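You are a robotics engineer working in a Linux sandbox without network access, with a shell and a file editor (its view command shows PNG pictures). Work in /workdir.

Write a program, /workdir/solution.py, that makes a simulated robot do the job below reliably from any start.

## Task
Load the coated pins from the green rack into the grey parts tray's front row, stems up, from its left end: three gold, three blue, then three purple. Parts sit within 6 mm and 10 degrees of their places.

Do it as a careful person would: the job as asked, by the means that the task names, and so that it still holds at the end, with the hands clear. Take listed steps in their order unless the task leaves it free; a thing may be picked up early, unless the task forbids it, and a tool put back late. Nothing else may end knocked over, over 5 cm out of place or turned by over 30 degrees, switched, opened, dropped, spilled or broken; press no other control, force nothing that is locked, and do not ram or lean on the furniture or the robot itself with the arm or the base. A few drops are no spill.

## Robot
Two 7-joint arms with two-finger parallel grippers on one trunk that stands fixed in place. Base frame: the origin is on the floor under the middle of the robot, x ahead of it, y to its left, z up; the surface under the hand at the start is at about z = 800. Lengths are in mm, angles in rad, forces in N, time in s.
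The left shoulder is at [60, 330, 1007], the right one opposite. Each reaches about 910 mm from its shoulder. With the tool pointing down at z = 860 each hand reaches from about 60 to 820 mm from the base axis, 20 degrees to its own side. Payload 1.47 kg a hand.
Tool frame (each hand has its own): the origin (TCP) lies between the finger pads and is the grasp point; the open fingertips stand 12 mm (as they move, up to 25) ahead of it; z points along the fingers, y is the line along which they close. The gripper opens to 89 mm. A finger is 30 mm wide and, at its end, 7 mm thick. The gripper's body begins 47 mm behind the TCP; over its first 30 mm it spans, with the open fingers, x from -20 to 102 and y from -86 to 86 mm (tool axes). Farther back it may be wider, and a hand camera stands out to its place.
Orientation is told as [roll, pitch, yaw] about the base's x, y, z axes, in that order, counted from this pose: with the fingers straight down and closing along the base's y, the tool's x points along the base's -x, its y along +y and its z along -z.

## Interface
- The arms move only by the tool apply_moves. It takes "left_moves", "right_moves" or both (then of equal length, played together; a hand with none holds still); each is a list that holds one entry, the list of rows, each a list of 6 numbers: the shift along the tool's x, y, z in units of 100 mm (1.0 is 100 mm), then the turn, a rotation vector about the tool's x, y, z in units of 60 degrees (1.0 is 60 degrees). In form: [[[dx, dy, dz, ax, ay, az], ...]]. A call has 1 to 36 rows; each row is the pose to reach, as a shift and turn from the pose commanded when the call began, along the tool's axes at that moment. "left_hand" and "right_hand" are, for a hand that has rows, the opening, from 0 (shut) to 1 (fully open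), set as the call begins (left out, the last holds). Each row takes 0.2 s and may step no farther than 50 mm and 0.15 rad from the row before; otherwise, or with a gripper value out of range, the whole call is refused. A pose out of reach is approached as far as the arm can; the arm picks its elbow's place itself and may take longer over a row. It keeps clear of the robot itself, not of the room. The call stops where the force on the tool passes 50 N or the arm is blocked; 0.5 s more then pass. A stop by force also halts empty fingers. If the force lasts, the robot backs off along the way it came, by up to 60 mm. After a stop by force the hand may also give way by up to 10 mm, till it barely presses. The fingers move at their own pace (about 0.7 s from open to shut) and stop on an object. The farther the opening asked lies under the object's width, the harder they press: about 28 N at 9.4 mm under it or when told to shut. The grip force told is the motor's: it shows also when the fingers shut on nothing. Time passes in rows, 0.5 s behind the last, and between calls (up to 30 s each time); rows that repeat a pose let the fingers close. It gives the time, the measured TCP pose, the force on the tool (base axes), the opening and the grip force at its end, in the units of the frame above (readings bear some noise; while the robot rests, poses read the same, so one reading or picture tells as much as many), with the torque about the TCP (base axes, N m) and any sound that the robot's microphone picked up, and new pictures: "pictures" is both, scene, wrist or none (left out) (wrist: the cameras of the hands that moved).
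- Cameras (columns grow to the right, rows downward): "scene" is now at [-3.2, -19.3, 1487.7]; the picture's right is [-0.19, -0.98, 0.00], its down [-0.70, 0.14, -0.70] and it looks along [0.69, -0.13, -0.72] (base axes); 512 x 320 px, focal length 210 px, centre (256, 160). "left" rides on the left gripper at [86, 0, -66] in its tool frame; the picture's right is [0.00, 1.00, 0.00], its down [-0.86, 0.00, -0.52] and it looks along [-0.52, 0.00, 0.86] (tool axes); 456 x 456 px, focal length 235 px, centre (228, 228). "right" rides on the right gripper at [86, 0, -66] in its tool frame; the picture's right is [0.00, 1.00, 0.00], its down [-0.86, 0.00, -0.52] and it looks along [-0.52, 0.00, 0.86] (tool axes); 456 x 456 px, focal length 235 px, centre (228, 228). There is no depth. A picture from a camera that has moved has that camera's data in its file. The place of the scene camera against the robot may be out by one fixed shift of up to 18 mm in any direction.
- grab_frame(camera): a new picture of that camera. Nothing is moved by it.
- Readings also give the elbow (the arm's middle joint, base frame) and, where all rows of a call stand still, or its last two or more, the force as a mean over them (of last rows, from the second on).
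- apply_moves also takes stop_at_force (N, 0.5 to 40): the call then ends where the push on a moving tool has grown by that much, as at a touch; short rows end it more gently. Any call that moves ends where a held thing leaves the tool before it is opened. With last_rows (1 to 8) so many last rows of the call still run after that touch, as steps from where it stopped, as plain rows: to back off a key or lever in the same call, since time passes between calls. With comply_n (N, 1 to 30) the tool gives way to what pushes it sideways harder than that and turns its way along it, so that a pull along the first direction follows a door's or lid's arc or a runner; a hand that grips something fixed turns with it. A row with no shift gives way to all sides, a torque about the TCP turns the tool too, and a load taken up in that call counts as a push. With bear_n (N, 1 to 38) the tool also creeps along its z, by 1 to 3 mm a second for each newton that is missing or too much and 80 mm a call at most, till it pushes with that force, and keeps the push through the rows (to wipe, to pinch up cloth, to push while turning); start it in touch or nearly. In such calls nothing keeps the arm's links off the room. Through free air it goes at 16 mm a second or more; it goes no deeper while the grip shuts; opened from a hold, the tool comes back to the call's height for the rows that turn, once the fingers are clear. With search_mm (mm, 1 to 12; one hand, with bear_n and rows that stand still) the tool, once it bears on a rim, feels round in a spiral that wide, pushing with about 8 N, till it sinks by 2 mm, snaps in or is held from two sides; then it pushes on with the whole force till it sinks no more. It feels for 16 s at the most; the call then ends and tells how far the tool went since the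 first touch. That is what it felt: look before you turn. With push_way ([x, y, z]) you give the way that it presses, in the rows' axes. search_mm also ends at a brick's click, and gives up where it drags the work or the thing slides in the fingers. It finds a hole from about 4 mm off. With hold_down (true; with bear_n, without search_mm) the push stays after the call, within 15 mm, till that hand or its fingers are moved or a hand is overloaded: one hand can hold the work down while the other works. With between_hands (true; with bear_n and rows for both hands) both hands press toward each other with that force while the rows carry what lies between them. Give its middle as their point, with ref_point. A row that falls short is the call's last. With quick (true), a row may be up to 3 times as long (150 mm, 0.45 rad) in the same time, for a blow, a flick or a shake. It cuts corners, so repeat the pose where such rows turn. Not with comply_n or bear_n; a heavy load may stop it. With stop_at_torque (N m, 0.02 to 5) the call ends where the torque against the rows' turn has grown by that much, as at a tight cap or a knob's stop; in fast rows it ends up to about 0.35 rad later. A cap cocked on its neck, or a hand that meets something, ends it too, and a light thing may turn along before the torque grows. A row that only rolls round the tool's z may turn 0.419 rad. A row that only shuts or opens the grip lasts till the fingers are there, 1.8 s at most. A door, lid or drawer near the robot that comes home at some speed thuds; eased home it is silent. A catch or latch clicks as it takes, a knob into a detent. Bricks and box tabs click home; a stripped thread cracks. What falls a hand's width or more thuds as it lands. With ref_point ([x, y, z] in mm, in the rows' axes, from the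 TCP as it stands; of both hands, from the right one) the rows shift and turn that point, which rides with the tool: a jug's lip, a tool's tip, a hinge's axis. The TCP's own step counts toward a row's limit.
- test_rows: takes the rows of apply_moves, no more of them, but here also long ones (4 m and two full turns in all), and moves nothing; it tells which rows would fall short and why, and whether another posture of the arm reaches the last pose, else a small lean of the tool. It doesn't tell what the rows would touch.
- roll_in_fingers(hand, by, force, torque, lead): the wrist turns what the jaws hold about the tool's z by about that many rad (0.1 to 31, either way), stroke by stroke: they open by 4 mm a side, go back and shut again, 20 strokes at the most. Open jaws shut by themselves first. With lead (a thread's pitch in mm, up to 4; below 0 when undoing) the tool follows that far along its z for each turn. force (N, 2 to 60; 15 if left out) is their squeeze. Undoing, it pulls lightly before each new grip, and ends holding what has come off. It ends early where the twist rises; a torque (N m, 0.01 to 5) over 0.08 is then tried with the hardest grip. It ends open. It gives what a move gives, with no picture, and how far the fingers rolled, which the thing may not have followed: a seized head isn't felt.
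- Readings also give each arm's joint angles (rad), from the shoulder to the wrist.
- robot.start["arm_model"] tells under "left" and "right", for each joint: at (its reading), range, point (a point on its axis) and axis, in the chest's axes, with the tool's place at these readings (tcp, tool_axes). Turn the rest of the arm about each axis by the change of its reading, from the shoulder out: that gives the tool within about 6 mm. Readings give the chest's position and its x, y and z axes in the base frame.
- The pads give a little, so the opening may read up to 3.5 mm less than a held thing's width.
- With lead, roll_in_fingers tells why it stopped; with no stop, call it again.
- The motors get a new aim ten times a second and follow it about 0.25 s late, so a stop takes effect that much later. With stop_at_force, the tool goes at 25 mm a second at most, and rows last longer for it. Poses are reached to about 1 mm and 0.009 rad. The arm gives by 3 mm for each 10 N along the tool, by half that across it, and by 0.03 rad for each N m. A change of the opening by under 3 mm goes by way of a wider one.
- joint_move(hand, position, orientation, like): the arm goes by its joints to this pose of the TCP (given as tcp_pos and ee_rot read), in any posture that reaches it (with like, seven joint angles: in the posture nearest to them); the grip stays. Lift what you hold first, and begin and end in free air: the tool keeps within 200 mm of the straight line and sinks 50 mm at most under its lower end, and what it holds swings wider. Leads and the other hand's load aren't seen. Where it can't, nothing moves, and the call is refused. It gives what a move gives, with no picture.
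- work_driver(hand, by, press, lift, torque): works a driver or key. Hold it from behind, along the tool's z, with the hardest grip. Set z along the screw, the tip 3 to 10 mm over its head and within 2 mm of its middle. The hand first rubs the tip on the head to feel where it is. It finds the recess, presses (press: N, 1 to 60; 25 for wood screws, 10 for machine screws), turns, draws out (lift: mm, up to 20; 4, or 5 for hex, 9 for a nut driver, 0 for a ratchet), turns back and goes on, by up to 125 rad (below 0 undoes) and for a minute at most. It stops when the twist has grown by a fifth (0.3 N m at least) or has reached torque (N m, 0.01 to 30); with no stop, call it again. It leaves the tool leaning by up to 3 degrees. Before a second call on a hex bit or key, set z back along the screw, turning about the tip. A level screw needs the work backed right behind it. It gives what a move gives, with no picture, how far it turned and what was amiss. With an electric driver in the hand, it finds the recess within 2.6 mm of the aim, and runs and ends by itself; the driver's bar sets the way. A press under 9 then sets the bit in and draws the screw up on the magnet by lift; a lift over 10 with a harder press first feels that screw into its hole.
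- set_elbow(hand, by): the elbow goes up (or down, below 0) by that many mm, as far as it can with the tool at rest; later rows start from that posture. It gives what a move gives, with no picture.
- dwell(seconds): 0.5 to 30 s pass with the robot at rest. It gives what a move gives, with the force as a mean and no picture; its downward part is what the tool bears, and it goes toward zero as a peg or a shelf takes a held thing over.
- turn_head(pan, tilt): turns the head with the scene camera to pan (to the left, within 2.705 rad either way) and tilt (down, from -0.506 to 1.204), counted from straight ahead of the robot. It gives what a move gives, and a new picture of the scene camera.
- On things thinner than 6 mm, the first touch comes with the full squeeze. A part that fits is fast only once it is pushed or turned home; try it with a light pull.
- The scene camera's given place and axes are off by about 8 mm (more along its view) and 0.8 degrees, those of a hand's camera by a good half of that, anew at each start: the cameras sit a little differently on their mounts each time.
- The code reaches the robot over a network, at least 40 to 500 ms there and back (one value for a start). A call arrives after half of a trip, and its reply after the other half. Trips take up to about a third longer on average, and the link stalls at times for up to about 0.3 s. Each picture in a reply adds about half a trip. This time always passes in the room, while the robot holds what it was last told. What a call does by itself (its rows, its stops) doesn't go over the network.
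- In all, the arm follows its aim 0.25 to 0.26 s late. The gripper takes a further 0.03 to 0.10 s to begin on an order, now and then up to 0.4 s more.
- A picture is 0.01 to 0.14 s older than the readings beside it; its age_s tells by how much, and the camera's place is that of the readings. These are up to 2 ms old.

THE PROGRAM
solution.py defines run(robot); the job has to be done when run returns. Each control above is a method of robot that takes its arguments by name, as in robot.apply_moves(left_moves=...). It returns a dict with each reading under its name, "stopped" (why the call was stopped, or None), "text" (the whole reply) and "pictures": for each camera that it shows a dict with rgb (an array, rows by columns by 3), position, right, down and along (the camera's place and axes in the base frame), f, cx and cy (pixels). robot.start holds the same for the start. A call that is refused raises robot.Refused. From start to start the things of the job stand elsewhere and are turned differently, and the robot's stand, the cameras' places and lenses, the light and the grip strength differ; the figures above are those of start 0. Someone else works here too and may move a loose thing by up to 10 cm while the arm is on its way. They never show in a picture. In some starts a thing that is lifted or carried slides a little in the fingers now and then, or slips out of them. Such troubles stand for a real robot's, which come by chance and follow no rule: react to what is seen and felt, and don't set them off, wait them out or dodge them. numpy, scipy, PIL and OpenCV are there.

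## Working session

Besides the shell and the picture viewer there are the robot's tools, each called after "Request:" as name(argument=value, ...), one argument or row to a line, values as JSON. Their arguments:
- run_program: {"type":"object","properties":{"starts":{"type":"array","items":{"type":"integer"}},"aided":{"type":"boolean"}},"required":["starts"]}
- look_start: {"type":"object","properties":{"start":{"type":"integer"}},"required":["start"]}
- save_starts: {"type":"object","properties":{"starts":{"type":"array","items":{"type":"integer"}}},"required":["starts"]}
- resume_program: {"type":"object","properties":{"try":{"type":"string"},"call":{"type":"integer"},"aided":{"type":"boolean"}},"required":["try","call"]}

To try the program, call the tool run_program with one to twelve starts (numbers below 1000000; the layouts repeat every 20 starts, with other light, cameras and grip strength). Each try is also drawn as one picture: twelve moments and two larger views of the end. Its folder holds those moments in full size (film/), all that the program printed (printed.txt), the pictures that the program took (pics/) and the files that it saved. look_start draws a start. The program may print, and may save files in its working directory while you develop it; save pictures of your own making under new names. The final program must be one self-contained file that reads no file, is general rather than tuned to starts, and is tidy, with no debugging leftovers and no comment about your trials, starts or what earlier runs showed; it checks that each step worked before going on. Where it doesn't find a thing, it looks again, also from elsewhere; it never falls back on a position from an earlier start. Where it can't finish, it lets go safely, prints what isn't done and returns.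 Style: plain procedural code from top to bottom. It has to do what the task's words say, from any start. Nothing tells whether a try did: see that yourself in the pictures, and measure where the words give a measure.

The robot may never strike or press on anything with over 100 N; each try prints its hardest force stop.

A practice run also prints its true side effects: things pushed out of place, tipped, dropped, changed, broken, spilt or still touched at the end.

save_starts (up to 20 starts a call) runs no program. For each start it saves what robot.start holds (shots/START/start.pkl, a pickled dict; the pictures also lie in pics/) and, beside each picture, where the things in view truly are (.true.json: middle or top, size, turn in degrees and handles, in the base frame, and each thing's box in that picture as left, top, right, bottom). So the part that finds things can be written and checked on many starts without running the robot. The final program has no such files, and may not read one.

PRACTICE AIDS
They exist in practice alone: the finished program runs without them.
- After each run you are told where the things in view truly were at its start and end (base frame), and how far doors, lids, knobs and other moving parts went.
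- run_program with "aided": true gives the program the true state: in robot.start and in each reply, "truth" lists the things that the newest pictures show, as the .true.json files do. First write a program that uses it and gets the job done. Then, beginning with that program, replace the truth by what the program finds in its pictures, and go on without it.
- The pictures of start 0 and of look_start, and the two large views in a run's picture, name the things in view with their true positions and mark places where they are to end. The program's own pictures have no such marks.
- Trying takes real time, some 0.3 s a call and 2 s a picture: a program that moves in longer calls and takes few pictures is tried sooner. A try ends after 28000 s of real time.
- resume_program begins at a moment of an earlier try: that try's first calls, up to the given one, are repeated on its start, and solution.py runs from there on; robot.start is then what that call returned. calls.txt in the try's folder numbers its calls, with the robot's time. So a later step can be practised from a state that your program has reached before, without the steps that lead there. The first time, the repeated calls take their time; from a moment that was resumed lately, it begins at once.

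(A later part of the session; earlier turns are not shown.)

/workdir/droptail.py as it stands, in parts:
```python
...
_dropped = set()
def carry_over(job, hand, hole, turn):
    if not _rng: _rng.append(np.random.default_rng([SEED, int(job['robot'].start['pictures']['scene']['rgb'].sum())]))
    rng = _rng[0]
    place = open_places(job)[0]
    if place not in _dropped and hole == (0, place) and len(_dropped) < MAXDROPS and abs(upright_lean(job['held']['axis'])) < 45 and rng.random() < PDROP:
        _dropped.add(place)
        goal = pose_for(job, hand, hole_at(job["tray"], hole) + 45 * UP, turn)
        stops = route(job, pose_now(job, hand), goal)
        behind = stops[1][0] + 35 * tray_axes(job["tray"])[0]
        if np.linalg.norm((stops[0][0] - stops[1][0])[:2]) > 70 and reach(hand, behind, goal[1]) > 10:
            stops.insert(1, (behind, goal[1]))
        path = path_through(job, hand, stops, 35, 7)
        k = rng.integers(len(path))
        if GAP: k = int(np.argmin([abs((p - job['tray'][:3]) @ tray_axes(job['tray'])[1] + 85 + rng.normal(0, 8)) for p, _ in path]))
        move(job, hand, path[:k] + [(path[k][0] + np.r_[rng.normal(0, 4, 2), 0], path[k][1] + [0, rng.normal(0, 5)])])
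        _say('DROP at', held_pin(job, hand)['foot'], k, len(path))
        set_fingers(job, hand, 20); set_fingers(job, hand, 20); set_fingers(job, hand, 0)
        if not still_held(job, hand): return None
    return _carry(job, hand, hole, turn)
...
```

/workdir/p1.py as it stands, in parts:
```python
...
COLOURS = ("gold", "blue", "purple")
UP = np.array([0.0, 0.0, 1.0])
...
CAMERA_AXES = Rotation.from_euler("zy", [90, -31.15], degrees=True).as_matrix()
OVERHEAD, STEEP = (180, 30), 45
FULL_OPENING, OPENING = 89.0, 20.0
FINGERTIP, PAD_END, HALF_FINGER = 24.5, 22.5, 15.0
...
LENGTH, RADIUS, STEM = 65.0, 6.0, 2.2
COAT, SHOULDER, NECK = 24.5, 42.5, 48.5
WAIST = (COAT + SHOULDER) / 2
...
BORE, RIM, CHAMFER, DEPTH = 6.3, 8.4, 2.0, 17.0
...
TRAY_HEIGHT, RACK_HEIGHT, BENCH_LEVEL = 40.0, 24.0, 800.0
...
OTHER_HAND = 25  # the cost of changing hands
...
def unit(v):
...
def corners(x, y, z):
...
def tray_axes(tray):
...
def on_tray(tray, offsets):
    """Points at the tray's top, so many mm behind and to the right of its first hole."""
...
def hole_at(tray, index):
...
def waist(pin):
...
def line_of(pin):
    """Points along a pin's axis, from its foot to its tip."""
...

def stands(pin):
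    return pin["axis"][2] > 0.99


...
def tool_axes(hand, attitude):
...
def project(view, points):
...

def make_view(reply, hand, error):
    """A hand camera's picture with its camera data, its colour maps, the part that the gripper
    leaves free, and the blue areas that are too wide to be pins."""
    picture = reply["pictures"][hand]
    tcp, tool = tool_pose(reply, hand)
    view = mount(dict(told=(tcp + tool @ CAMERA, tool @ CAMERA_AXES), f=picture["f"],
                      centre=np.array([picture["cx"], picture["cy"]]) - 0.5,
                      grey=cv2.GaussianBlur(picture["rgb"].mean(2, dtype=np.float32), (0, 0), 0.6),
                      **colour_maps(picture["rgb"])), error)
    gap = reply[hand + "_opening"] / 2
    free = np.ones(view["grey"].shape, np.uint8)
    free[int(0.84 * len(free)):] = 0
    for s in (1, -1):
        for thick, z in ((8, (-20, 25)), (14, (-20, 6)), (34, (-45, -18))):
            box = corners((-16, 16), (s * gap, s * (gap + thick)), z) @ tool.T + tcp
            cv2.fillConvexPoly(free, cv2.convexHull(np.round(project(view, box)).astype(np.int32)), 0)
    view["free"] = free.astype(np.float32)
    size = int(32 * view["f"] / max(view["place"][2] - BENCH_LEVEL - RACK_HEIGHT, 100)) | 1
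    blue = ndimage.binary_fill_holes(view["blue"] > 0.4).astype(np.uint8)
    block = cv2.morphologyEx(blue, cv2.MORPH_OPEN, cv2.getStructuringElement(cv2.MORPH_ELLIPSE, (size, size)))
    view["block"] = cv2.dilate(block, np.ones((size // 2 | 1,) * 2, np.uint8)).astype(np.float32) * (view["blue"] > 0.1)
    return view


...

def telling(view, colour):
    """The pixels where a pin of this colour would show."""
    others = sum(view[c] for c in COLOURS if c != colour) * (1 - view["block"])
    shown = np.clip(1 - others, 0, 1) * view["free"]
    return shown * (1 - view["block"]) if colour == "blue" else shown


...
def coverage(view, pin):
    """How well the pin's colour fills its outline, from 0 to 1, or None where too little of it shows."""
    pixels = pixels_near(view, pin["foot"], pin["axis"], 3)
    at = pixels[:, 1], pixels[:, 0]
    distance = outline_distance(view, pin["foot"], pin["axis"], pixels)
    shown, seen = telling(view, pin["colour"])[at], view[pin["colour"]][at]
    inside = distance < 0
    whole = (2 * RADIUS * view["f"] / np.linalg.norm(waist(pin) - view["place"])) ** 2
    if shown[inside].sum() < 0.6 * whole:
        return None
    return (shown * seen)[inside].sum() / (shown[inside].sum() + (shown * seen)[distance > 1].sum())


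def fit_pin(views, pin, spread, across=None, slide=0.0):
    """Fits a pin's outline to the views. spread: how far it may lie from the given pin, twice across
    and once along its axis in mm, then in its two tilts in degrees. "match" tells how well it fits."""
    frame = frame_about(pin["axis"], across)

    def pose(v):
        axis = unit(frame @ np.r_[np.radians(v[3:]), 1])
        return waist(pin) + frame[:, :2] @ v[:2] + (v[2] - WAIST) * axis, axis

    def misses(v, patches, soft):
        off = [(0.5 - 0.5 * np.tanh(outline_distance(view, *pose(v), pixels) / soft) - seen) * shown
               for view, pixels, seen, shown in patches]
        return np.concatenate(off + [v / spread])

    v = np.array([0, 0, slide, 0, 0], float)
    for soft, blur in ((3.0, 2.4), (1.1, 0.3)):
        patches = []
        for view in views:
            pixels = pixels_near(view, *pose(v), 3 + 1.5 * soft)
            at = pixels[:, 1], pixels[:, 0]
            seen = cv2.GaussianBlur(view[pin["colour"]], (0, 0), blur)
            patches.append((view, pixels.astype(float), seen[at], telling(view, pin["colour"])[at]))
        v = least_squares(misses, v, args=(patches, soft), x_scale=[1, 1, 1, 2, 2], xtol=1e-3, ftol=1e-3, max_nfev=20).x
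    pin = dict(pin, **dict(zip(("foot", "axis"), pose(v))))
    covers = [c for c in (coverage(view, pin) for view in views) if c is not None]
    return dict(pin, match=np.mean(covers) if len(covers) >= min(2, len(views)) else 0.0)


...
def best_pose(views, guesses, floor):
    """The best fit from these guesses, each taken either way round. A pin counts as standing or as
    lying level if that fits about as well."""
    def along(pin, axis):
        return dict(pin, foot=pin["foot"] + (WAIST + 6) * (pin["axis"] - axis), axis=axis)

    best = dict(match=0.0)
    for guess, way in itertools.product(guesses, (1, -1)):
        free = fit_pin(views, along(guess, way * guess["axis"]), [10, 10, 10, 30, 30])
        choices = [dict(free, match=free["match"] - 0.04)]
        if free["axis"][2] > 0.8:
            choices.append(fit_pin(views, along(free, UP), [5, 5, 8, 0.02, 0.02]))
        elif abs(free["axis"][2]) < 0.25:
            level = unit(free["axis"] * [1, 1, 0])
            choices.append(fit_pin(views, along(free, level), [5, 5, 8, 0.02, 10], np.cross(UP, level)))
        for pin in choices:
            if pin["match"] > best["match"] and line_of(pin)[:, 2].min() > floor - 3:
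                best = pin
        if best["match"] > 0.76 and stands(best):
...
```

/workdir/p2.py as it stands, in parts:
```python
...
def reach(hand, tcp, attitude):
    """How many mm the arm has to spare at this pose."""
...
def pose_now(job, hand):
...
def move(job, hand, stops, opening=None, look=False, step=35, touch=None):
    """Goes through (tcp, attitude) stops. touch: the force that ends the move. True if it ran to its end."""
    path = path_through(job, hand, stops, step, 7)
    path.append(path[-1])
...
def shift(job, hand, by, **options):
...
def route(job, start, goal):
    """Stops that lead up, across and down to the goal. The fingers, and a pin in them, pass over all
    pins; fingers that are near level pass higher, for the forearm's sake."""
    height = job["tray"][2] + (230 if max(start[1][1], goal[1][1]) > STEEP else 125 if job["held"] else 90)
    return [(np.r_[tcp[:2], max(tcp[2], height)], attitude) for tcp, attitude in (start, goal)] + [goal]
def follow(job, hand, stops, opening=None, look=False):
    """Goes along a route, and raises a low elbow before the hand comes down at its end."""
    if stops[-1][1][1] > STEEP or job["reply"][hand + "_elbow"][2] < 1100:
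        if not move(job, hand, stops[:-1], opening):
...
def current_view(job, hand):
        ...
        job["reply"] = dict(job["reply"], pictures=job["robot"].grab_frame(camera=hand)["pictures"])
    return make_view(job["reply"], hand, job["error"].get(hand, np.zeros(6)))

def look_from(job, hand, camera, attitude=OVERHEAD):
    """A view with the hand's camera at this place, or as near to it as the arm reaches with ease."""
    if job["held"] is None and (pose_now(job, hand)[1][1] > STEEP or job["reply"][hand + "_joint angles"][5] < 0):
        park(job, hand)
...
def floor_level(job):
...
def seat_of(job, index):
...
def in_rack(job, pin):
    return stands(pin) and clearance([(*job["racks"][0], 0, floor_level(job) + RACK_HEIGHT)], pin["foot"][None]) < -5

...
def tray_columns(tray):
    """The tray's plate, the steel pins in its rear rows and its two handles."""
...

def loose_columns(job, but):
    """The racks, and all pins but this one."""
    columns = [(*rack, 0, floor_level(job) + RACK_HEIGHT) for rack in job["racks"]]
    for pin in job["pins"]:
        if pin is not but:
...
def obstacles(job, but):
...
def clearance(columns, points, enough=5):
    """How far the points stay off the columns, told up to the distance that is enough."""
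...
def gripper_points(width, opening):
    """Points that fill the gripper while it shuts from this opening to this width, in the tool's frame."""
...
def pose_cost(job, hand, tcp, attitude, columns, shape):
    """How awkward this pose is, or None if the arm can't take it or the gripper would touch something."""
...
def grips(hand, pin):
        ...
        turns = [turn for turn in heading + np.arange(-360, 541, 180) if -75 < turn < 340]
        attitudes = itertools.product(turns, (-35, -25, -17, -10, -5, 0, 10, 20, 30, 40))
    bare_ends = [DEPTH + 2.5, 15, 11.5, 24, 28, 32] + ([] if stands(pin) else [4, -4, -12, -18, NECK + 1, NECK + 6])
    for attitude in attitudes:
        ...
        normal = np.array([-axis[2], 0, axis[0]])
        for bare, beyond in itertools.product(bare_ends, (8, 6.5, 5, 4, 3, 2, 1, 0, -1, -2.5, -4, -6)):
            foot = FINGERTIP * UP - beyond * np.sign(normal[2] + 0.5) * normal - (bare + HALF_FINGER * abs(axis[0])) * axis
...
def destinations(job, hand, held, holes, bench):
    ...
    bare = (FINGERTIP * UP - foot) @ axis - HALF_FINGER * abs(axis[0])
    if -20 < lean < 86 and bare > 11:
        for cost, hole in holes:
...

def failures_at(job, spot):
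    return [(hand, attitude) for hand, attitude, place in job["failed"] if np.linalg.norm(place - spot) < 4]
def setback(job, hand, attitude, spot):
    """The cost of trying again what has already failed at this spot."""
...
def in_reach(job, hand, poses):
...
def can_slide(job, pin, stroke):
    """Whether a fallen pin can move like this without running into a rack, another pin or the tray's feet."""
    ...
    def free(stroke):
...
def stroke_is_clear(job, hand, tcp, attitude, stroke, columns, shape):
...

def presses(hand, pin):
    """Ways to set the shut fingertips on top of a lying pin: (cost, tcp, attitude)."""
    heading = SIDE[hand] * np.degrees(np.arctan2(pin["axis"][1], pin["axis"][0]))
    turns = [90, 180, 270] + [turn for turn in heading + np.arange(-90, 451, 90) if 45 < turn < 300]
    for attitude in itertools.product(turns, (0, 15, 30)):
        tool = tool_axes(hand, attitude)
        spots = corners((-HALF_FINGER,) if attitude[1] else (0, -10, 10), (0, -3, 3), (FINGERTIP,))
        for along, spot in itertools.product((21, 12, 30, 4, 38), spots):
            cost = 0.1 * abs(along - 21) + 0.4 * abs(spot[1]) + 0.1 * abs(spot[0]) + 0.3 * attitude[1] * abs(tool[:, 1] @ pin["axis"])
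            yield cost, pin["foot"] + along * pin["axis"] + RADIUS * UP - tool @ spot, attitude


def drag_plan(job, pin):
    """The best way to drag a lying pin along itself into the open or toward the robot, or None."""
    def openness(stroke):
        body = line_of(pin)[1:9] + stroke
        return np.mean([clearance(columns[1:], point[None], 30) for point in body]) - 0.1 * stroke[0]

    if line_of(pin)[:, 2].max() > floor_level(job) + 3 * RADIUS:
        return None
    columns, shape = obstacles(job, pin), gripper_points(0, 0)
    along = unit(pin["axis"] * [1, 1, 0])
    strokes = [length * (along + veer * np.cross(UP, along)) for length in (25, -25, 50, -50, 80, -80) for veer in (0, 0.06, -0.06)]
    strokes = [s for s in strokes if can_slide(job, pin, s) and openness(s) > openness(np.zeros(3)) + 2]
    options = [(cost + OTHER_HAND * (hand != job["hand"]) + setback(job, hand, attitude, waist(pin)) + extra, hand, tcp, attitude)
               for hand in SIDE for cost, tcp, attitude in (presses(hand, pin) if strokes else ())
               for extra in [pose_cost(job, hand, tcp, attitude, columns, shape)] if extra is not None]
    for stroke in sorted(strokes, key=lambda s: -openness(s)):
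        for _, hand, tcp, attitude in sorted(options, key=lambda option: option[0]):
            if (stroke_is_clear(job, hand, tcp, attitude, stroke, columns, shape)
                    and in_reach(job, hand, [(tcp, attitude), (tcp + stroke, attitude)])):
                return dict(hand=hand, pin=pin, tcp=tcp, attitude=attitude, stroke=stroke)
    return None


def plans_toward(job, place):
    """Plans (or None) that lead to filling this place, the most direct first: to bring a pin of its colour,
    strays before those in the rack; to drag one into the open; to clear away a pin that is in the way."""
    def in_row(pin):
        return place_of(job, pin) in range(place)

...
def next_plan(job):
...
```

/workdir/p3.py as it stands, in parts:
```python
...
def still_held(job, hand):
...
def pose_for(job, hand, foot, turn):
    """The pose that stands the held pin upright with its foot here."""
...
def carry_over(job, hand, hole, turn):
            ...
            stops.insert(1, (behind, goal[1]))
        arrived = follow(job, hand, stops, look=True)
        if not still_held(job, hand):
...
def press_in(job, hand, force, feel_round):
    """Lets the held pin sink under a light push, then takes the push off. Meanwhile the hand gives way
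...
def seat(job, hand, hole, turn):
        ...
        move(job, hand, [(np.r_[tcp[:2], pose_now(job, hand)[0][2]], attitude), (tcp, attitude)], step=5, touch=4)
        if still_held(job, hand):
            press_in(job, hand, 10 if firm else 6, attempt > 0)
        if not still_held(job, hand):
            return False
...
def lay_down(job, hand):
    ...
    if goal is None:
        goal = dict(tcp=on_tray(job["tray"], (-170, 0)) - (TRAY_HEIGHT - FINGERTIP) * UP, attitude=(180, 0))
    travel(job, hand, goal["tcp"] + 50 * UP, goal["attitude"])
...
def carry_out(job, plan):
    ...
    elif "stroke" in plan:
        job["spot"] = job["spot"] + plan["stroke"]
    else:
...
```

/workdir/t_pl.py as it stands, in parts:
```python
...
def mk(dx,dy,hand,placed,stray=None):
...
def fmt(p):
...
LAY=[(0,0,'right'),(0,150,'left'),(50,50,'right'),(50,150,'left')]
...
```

```bash
cd /workdir && python3 - <<'E'
def sub(s,a,b,n=1):
    assert s.count(a)>=1,a
    return s.replace(a,b)
s=open('p1.py').read()
s=sub(s,'OVERHEAD, STEEP = (180, 30), 45','OVERHEAD, STEEP, STEEPEST = (180, 30), 45, 66  # leaning farther, the wrist can touch the bench')
s=sub(s,'''def telling(view, colour):
    """The pixels where a pin of this colour would show."""
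    others = sum(view[c] for c in COLOURS if c != colour) * (1 - view["block"])
    shown = np.clip(1 - others, 0, 1) * view["free"]
''','''def telling(view, colour, top=np.inf):
    """The pixels where a pin of this colour would show. The tray and the racks hide one that lies on the bench."""
    others = sum(view[c] for c in COLOURS if c != colour) * (1 - view["block"])
    shown = np.clip(1 - others, 0, 1) * view["free"] * (view["bench"] if top < view["floor"] + RADIUS + 3 else 1)
''')
s=sub(s,'''telling(view, pin["colour"])[at], view''','''telling(view, pin["colour"], top_of(pin))[at], view''')
s=sub(s,'''seen[at], telling(view, pin["colour"])[at]))''','''seen[at], telling(view, pin["colour"], top_of(pin))[at]))''')
s=sub(s,'''def stands(pin):''','''def top_of(pin):
    return line_of(pin)[:, 2].max()


def stands(pin):''')
s=sub(s,'''        elif abs(free["axis"][2]) < 0.25:
            level = unit(free["axis"] * [1, 1, 0])
            choices.append(fit_pin(views, along(free, level), [5, 5, 8, 0.02, 10], np.cross(UP, level)))
''','''        elif abs(free["axis"][2]) < 0.5:
            level = along(free, unit(free["axis"] * [1, 1, 0]))
            across, height = np.cross(UP, level["axis"]), level["foot"][2] - floor - RADIUS
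            if height < 10:
                choices.append(fit_pin(views, dict(level, foot=level["foot"] - height * UP), [0.05, 5, 8, 0.02, 10], across))
            elif abs(free["axis"][2]) < 0.25:
                choices.append(fit_pin(views, level, [5, 5, 8, 0.02, 10], across))
''')
s=sub(s,'''def make_view(reply, hand, error):
    """A hand camera's picture with its camera data, its colour maps, the part that the gripper
    leaves free, and the blue areas that are too wide to be pins."""''','''def outside(view, bodies):
    """The pixels that none of these convex bodies covers."""
    mask = np.ones(view["grey"].shape, np.uint8)
    for points in bodies:
        cv2.fillConvexPoly(mask, cv2.convexHull(np.round(project(view, points)).astype(np.int32)), 0)
    return mask.astype(np.float32)


def make_view(reply, hand, error, floor, fixtures):
    """A hand camera's picture with its camera data, its colour maps, the part that the gripper leaves
    free, the part that the fixtures leave free, and the blue areas that are too wide to be pins."""''')
a=s.index('    free = np.ones(view["grey"].shape, np.uint8)\n    free[int'); b=s.index('    size = int(32 * view')
s=s[:a]+'''    view["free"] = outside(view, [corners((-16, 16), (s * gap, s * (gap + thick)), z) @ tool.T + tcp for s in (1, -1)
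                                  for thick, z in ((8, (-20, 25)), (14, (-20, 6)), (34, (-45, -18)))])
    view["free"][int(0.84 * len(view["free"])):] = 0
    view["floor"], view["bench"] = floor, outside(view, fixtures)
'''+s[b:]
s=sub(s,'view["place"][2] - BENCH_LEVEL - RACK_HEIGHT','view["place"][2] - floor - RACK_HEIGHT')
open('p1.py','w').write(s)

s=open('p2.py').read()
s=sub(s,'''    return make_view(job["reply"], hand, job["error"].get(hand, np.zeros(6)))''','''    floor, fixtures = floor_level(job), []
    for x, y, length, width, yaw, rounding, top in rack_columns(job) + tray_columns(job["tray"]):
        box = corners((length + rounding, -length - rounding), (width + rounding, -width - rounding), (floor + 18, top))
        fixtures.append(Rotation.from_euler("z", yaw).apply(box) + [x, y, 0])
    return make_view(job["reply"], hand, job["error"].get(hand, np.zeros(6)), floor, fixtures)''')
s=sub(s,'''def loose_columns(job, but):
    """The racks, and all pins but this one."""
    columns = [(*rack, 0, floor_level(job) + RACK_HEIGHT) for rack in job["racks"]]
''','''def rack_columns(job):
    return [(*rack, 0, floor_level(job) + RACK_HEIGHT) for rack in job["racks"]]


def loose_columns(job, but):
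    """The racks, and all pins but this one."""
    columns = rack_columns(job)
''')
s=sub(s,'''clearance([(*job["racks"][0], 0, floor_level(job) + RACK_HEIGHT)], pin''','''clearance(rack_columns(job), pin''')
s=sub(s,'''max(start[1][1], goal[1][1]) > STEEP''','''max(abs(start[1][1]), abs(goal[1][1])) > STEEP''')
s=sub(s,'''if stops[-1][1][1] > STEEP''','''if abs(stops[-1][1][1]) > STEEP''')
s=sub(s,'''(pose_now(job, hand)[1][1] > STEEP or''','''(abs(pose_now(job, hand)[1][1]) > STEEP or''')
s=sub(s,'''(-35, -25, -17, -10, -5, 0, 10, 20, 30, 40))
    bare_ends = [DEPTH + 2.5, 15, 11.5, 24, 28, 32] + ([] if stands(pin) else [4, -4, -12, -18, NECK + 1, NECK + 6])''','''(-35, -30, -25, -17, -8, 0, 10, 20, 30, 37, 43))
    bare_ends = [DEPTH + 2.5, 15, 11.5, 24, 28, 32] + ([] if stands(pin) else [17, 13, 4, -4, -12, -18, NECK + 1, NECK + 6])''')
s=sub(s,'''(8, 6.5, 5, 4, 3, 2, 1, 0, -1, -2.5, -4, -6)''','''(8, 6.5, 5, 4, 3, 2, 1, 0, -0.8, -1.5, -2.2, -3, -4, -5, -6)''')
a=s.index('    if -20 < lean < 86 and bare > 11:'); b=s.index('def failures_at')
s=s[:a]+'''    turns = (0, 20, -20) if lean < -20 else (90, 270, 180, 150, 210, 120) if lean < STEEP else (180, 160, 200, 135, 225, 90)
    if abs(lean) < STEEPEST and bare > 11:
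        for (cost, hole), turn in itertools.product(holes, turns):
            attitude = (turn, lean)
            tcp = seat_of(job, hole) + max(0, DEPTH + 2 - bare) * UP - tool_axes(hand, attitude) @ foot
            extra = 8 * (turn == 270) + 8 * (lean < -20) + setback(job, hand, attitude, seat_of(job, hole))
            yield cost + extra, hole, tcp, attitude
    attitude = (180, lean - 90) if lean > 0 else (0, lean + 90)
    if bench and -50 < attitude[1] < 55:
        tool = tool_axes(hand, attitude)
        lowest = min((gripper_points(0, OPENING) @ tool.T)[:, 2].min(), (tool @ foot)[2] - RADIUS)
        for right in (-60, 40):
            tcp = on_tray(job["tray"], (-190, right)) - tool @ (foot + WAIST * axis)
            yield 50, None, np.r_[tcp[:2], floor_level(job) + 1 - lowest], attitude


'''+s[b:]
a=s.index('def presses'); b=s.index('def plans_toward')
s=s[:a]+'''def presses(hand, pin):
    """Ways to set the shut fingertips on top of a lying pin: (cost, tcp, attitude, the spot that touches it)."""
    heading = SIDE[hand] * np.degrees(np.arctan2(pin["axis"][1], pin["axis"][0]))
    turns = [90, 180, 270] + [turn for turn in heading + np.arange(-90, 451, 90) if 45 < turn < 300]
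    for attitude in itertools.product(turns, (0, 15, 30)):
        tool = tool_axes(hand, attitude)
        spots = corners((-HALF_FINGER,) if attitude[1] else (0, -5, 5, -10, 10), (0, -3, 3), (FINGERTIP,))
        for along, spot in itertools.product((21, 12, 30, 4, 38), spots):
            cost = 0.1 * abs(along - 21) + 0.4 * abs(spot[1]) + 0.1 * abs(spot[0]) + 0.3 * attitude[1] * abs(tool[:, 1] @ pin["axis"])
            yield cost, pin["foot"] + along * pin["axis"] + RADIUS * UP - tool @ spot, attitude, spot


def drag_plan(job, pin):
    """The best way to drag a pin on the bench to where the fingers have room, or toward the robot, or None.
    Along itself the pin slides with the fingertips; across, it rolls half as far as they go."""
    def gain(shift):
        rooms = [clearance(columns[1:], pin["foot"] + shift + start * along + fingers, 15) for start in (-15, -5, 5, 15)]
        return max(rooms) + 0.3 * np.mean(rooms) - 0.06 * shift[0]

    if top_of(pin) > floor_level(job) + 2 * RADIUS:
        return None
    columns, shape = obstacles(job, pin), gripper_points(0, 0)
    along = unit(pin["axis"] * [1, 1, 0])
    across = np.cross(UP, along)
    fingers = corners(np.linspace(0, 2 * HALF_FINGER, 7), np.linspace(-21, 21, 7), (0,)) @ [along, across, UP]
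    moves = [(gain(slide * along + roll * across) - 0.15 * abs(roll), slide * along, roll * across)
             for slide in (0, 25, -25, 50, -50, 80, -80) for roll in (0, 2, -2, 10, -10, 20, -20)]
    moves = [move for move in moves if move[0] > gain(np.zeros(3)) + 1.5 and can_slide(job, pin, move[1] + move[2])]
    options = [(cost + OTHER_HAND * (hand != job["hand"]) + setback(job, hand, attitude, waist(pin)) + extra, hand, tcp, attitude, spot)
               for hand in (SIDE if moves else ()) for cost, tcp, attitude, spot in presses(hand, pin)
               for extra in [pose_cost(job, hand, tcp, attitude, columns, shape)] if extra is not None]
    options.sort(key=lambda option: option[0])
    for _, slide, roll in sorted(moves, key=lambda move: -move[0]):
        for _, hand, tcp, attitude, spot in options:
            stays_under = np.all(np.abs(spot - roll @ tool_axes(hand, attitude))[:2] < [15.5 if attitude[1] else 11, 4])
            stroke = slide + 2 * roll
            if (stays_under and (attitude[1] == 0 or np.linalg.norm(roll) < 3)
                    and stroke_is_clear(job, hand, tcp, attitude, stroke, columns, shape)
                    and in_reach(job, hand, [(tcp, attitude), (tcp + stroke, attitude)])):
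                return dict(hand=hand, pin=pin, tcp=tcp, attitude=attitude, stroke=stroke, shift=slide + roll)
    return None


'''+s[b:]
open('p2.py','w').write(s)

s=open('p3.py').read()
s=sub(s,'job["spot"] + plan["stroke"]','job["spot"] + plan["shift"]')
a=s.index('def carry_over'); b=s.index('        arrived = follow')
s=s[:a]+'''def carry_route(job, hand, goal):
    """A route that gets over the tray's empty rows first, and turns the hand there. Between rack and
    tray a fallen pin is hard to reach, and over the front row it could wedge among the others."""
    start = pose_now(job, hand)
    lifted, above, _ = route(job, start, goal)
    entry = np.r_[on_tray(job["tray"], (55, 15))[:2], above[0][2]]
    behind = above[0] + 35 * tray_axes(job["tray"])[0]
    between = [(entry, start[1])] if (start[0] - entry) @ tray_axes(job["tray"])[1] < -60 and start[0][0] > entry[0] - 100 else []
    between += [(behind, goal[1])] if np.linalg.norm((start[0] - goal[0])[:2]) > 70 else []
    return [lifted] + [stop for stop in between if reach(hand, *stop) > 10] + [above, goal]


def carry_over(job, hand, hole, turn):
    """Carries the held pin to above this hole. Gives the hole's middle as seen from there, or None if
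    the pin is gone or the tray can't be found."""
    for _ in range(3):
        stops = carry_route(job, hand, pose_for(job, hand, hole_at(job["tray"], hole) + 45 * UP, turn))
'''+s[b:]
s=sub(s,'''        if still_held(job, hand):
            press_in(job, hand, 10 if firm else 6, attempt > 0)
''','''        if "blocked" in (job["reply"]["stopped"] or ""):
            return False
        if still_held(job, hand):
            press_in(job, hand, 10 if firm else 6, attempt > 0)
''')
s=sub(s,'on_tray(job["tray"], (-170, 0))','on_tray(job["tray"], (-190, 0))')
open('p3.py','w').write(s)
s=open('droptail.py').read()
a=s.index('        stops = route'); b=s.index('        path = path_through')
s=s[:a]+'        stops = carry_route(job, hand, goal)\n'+s[b:]
open('droptail.py','w').write(s)
E
sh build.sh devtail.py
cat > t_gap.py <<'E'
from t_pl import *
C=[((341,-80,806),(1,0,0)),((546,-134,846),(-31,-95,0)),((590,-200,846),(1,0.3,0)),((590,-200,846),(-1,0.3,0)),((588,-238,846),(.4,.9,0)),((470,-60,806),(.4,.9,0)),((564,-72,806),(-86,-51,0)),((567,-56,816),(-47,80,38)),((560,-47,806),(-88,46,0)),((591,-38,806),(1,0.02,0)),((576,-38,806),(1,0.02,0)),((545,-88,806),(0.5,1,0)),((562,-88,806),(-1,1,0)),((524,-75,806),(1,1,0)),
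((576,-52,818),(10,90,38)),((520,10,806),(0,1,0)),((509,-200,806),(0,1,0))]
L=LAY[int(sys.argv[1])]
for c in C:
    job=mk(*L,2,c); t=time.process_time(); p=next_plan(job); f=fmt(p)
    if f: f={k:v for k,v in f.items() if k not in('tcp','pin') and not (k=='out' and not any(v))}
    print(c,round(time.process_time()-t,1),' '.join(f'{k}={v}' for k,v in f.items()).replace(', ',',').replace('.0','') if f else None,flush=True)
E
(python3 t_gap.py 0 > g0.txt &  python3 t_gap.py 3 > g2.txt; wait); cat g0.txt g2.txt
```

```text
((341, -80, 806), (1, 0, 0)) 1.3 cost=50.3 hand=right attitude=[180,0] foot=[-34.5,0,21.5] width=12 opening=20 place=2 goal=(None,[180,0])
((546, -134, 846), (-31, -95, 0)) 2.5 cost=65.2 hand=right attitude=[108.1,0] foot=[19,0,21.5] width=12 opening=20 place=2 goal=(None,[0,0])
((590, -200, 846), (1, 0.3, 0)) 1.0 cost=51 hand=right attitude=[163.3,0] foot=[-34.5,0,21.5] width=12 opening=20 place=2 goal=(None,[180,0])
((590, -200, 846), (-1, 0.3, 0)) 0.9 cost=51 hand=right attitude=[196.7,0] foot=[34.5,0,21.5] width=12 opening=20 place=2 goal=(None,[0,0])
((588, -238, 846), (0.4, 0.9, 0)) 1.2 cost=52.9 hand=right attitude=[114,0] foot=[-34.5,0,21.5] width=12 opening=20 place=2 goal=(None,[180,0])
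((470, -60, 806), (0.4, 0.9, 0)) 1.6 cost=52.9 hand=right attitude=[114,0] foot=[-34.5,0,21.5] width=12 opening=20 place=2 goal=(None,[180,0])
((564, -72, 806), (-86, -51, 0)) 16.4 hand=right attitude=[59.3,0] stroke=[-31.7,4.5,0] shift=[-26.6,-4.2,0]
((567, -56, 816), (-47, 80, 38)) 5.4 cost=63.4 hand=right attitude=[239.6,0] foot=[29.2,0,29.4] width=12 opening=20 place=2 out=[-75,0,0] goal=(None,[0,22])
((560, -47, 806), (-88, 46, 0)) 19.5 hand=right attitude=[117.6,0] stroke=[-89.4,1.6,0] shift=[-80.2,19.3,0]
((591, -38, 806), (1, 0.02, 0)) 11.3 hand=right attitude=[90,0] stroke=[-80,-1.6,0] shift=[-80,-1.6,0]
((576, -38, 806), (1, 0.02, 0)) 11.1 hand=right attitude=[90,0] stroke=[-80,-1.6,0] shift=[-80,-1.6,0]
((545, -88, 806), (0.5, 1, 0)) 11.3 cost=82.2 hand=right attitude=[116.6,10] foot=[-67.9,0,10.5] width=4.4 opening=12.4 place=2 out=[-45,0,0] goal=(None,[180,10])
((562, -88, 806), (-1, 1, 0)) 11.8 None
((524, -75, 806), (1, 1, 0)) 13.4 hand=right attitude=[90,0] stroke=[-56.6,-56.6,0] shift=[-56.6,-56.6,0]
((576, -52, 818), (10, 90, 38)) 3.3 cost=41.2 hand=right attitude=[276.3,10] foot=[29.2,0,33.8] width=12 opening=20 place=2 out=[-65,0,0] goal=((0,4),[0,-57])
((520, 10, 806), (0, 1, 0)) 10.8 hand=right attitude=[180,0] stroke=[0,80,0] shift=[0,80,0]
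((509, -200, 806), (0, 1, 0)) 7.2 hand=right attitude=[180,0] stroke=[-0,-80,0] shift=[-0,-80,0]
((341, -80, 806), (1, 0, 0)) 1.6 cost=50.3 hand=left attitude=[180,0] foot=[-34.5,0,21.5] width=12 opening=20 place=2 goal=(None,[180,0])
((546, -134, 846), (-31, -95, 0)) 3.6 cost=65.2 hand=left attitude=[251.9,0] foot=[19,0,21.5] width=12 opening=20 place=2 goal=(None,[0,0])
((590, -200, 846), (1, 0.3, 0)) 1.8 cost=55.4 hand=left attitude=[196.7,10] foot=[-33.2,0,15.6] width=12 opening=20 place=2 goal=(None,[180,10])
((590, -200, 846), (-1, 0.3, 0)) 2.0 cost=62 hand=left attitude=[163.3,10] foot=[34.3,0,27.5] width=12 opening=20 place=2 goal=(None,[0,10])
((588, -238, 846), (0.4, 0.9, 0)) 2.6 cost=77.9 hand=right attitude=[114,0] foot=[-34.5,0,21.5] width=12 opening=20 place=2 goal=(None,[180,0])
((470, -60, 806), (0.4, 0.9, 0)) 1.7 cost=52.9 hand=left attitude=[246,0] foot=[-34.5,0,21.5] width=12 opening=20 place=2 goal=(None,[180,0])
((564, -72, 806), (-86, -51, 0)) 12.7 hand=left attitude=[120.7,0] stroke=[-31.7,4.5,0] shift=[-26.6,-4.2,0]
((567, -56, 816), (-47, 80, 38)) 7.8 cost=63.4 hand=left attitude=[120.4,0] foot=[29.2,0,29.4] width=12 opening=20 place=2 out=[-75,0,0] goal=(None,[0,22])
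((560, -47, 806), (-88, 46, 0)) 13.1 hand=left attitude=[242.4,0] stroke=[-89.4,1.6,0] shift=[-80.2,19.3,0]
((591, -38, 806), (1, 0.02, 0)) 9.4 hand=left attitude=[270,0] stroke=[-80,-1.6,0] shift=[-80,-1.6,0]
((576, -38, 806), (1, 0.02, 0)) 9.3 hand=left attitude=[270,0] stroke=[-80,-1.6,0] shift=[-80,-1.6,0]
((545, -88, 806), (0.5, 1, 0)) 9.1 cost=82.2 hand=left attitude=[243.4,10] foot=[-67.9,0,10.5] width=4.4 opening=12.4 place=2 out=[-45,0,0] goal=(None,[180,10])
((562, -88, 806), (-1, 1, 0)) 7.7 None
((524, -75, 806), (1, 1, 0)) 15.3 hand=left attitude=[90,0] stroke=[-56.6,-56.6,0] shift=[-56.6,-56.6,0]
((576, -52, 818), (10, 90, 38)) 3.6 cost=41.2 hand=left attitude=[83.7,10] foot=[29.2,0,33.8] width=12 opening=20 place=2 out=[-65,0,0] goal=((0,4),[0,-57])
((520, 10, 806), (0, 1, 0)) 11.2 hand=left attitude=[180,0] stroke=[0,80,0] shift=[0,80,0]
((509, -200, 806), (0, 1, 0)) 10.9 hand=left attitude=[180,0] stroke=[-0,-80,0] shift=[-0,-80,0]
```

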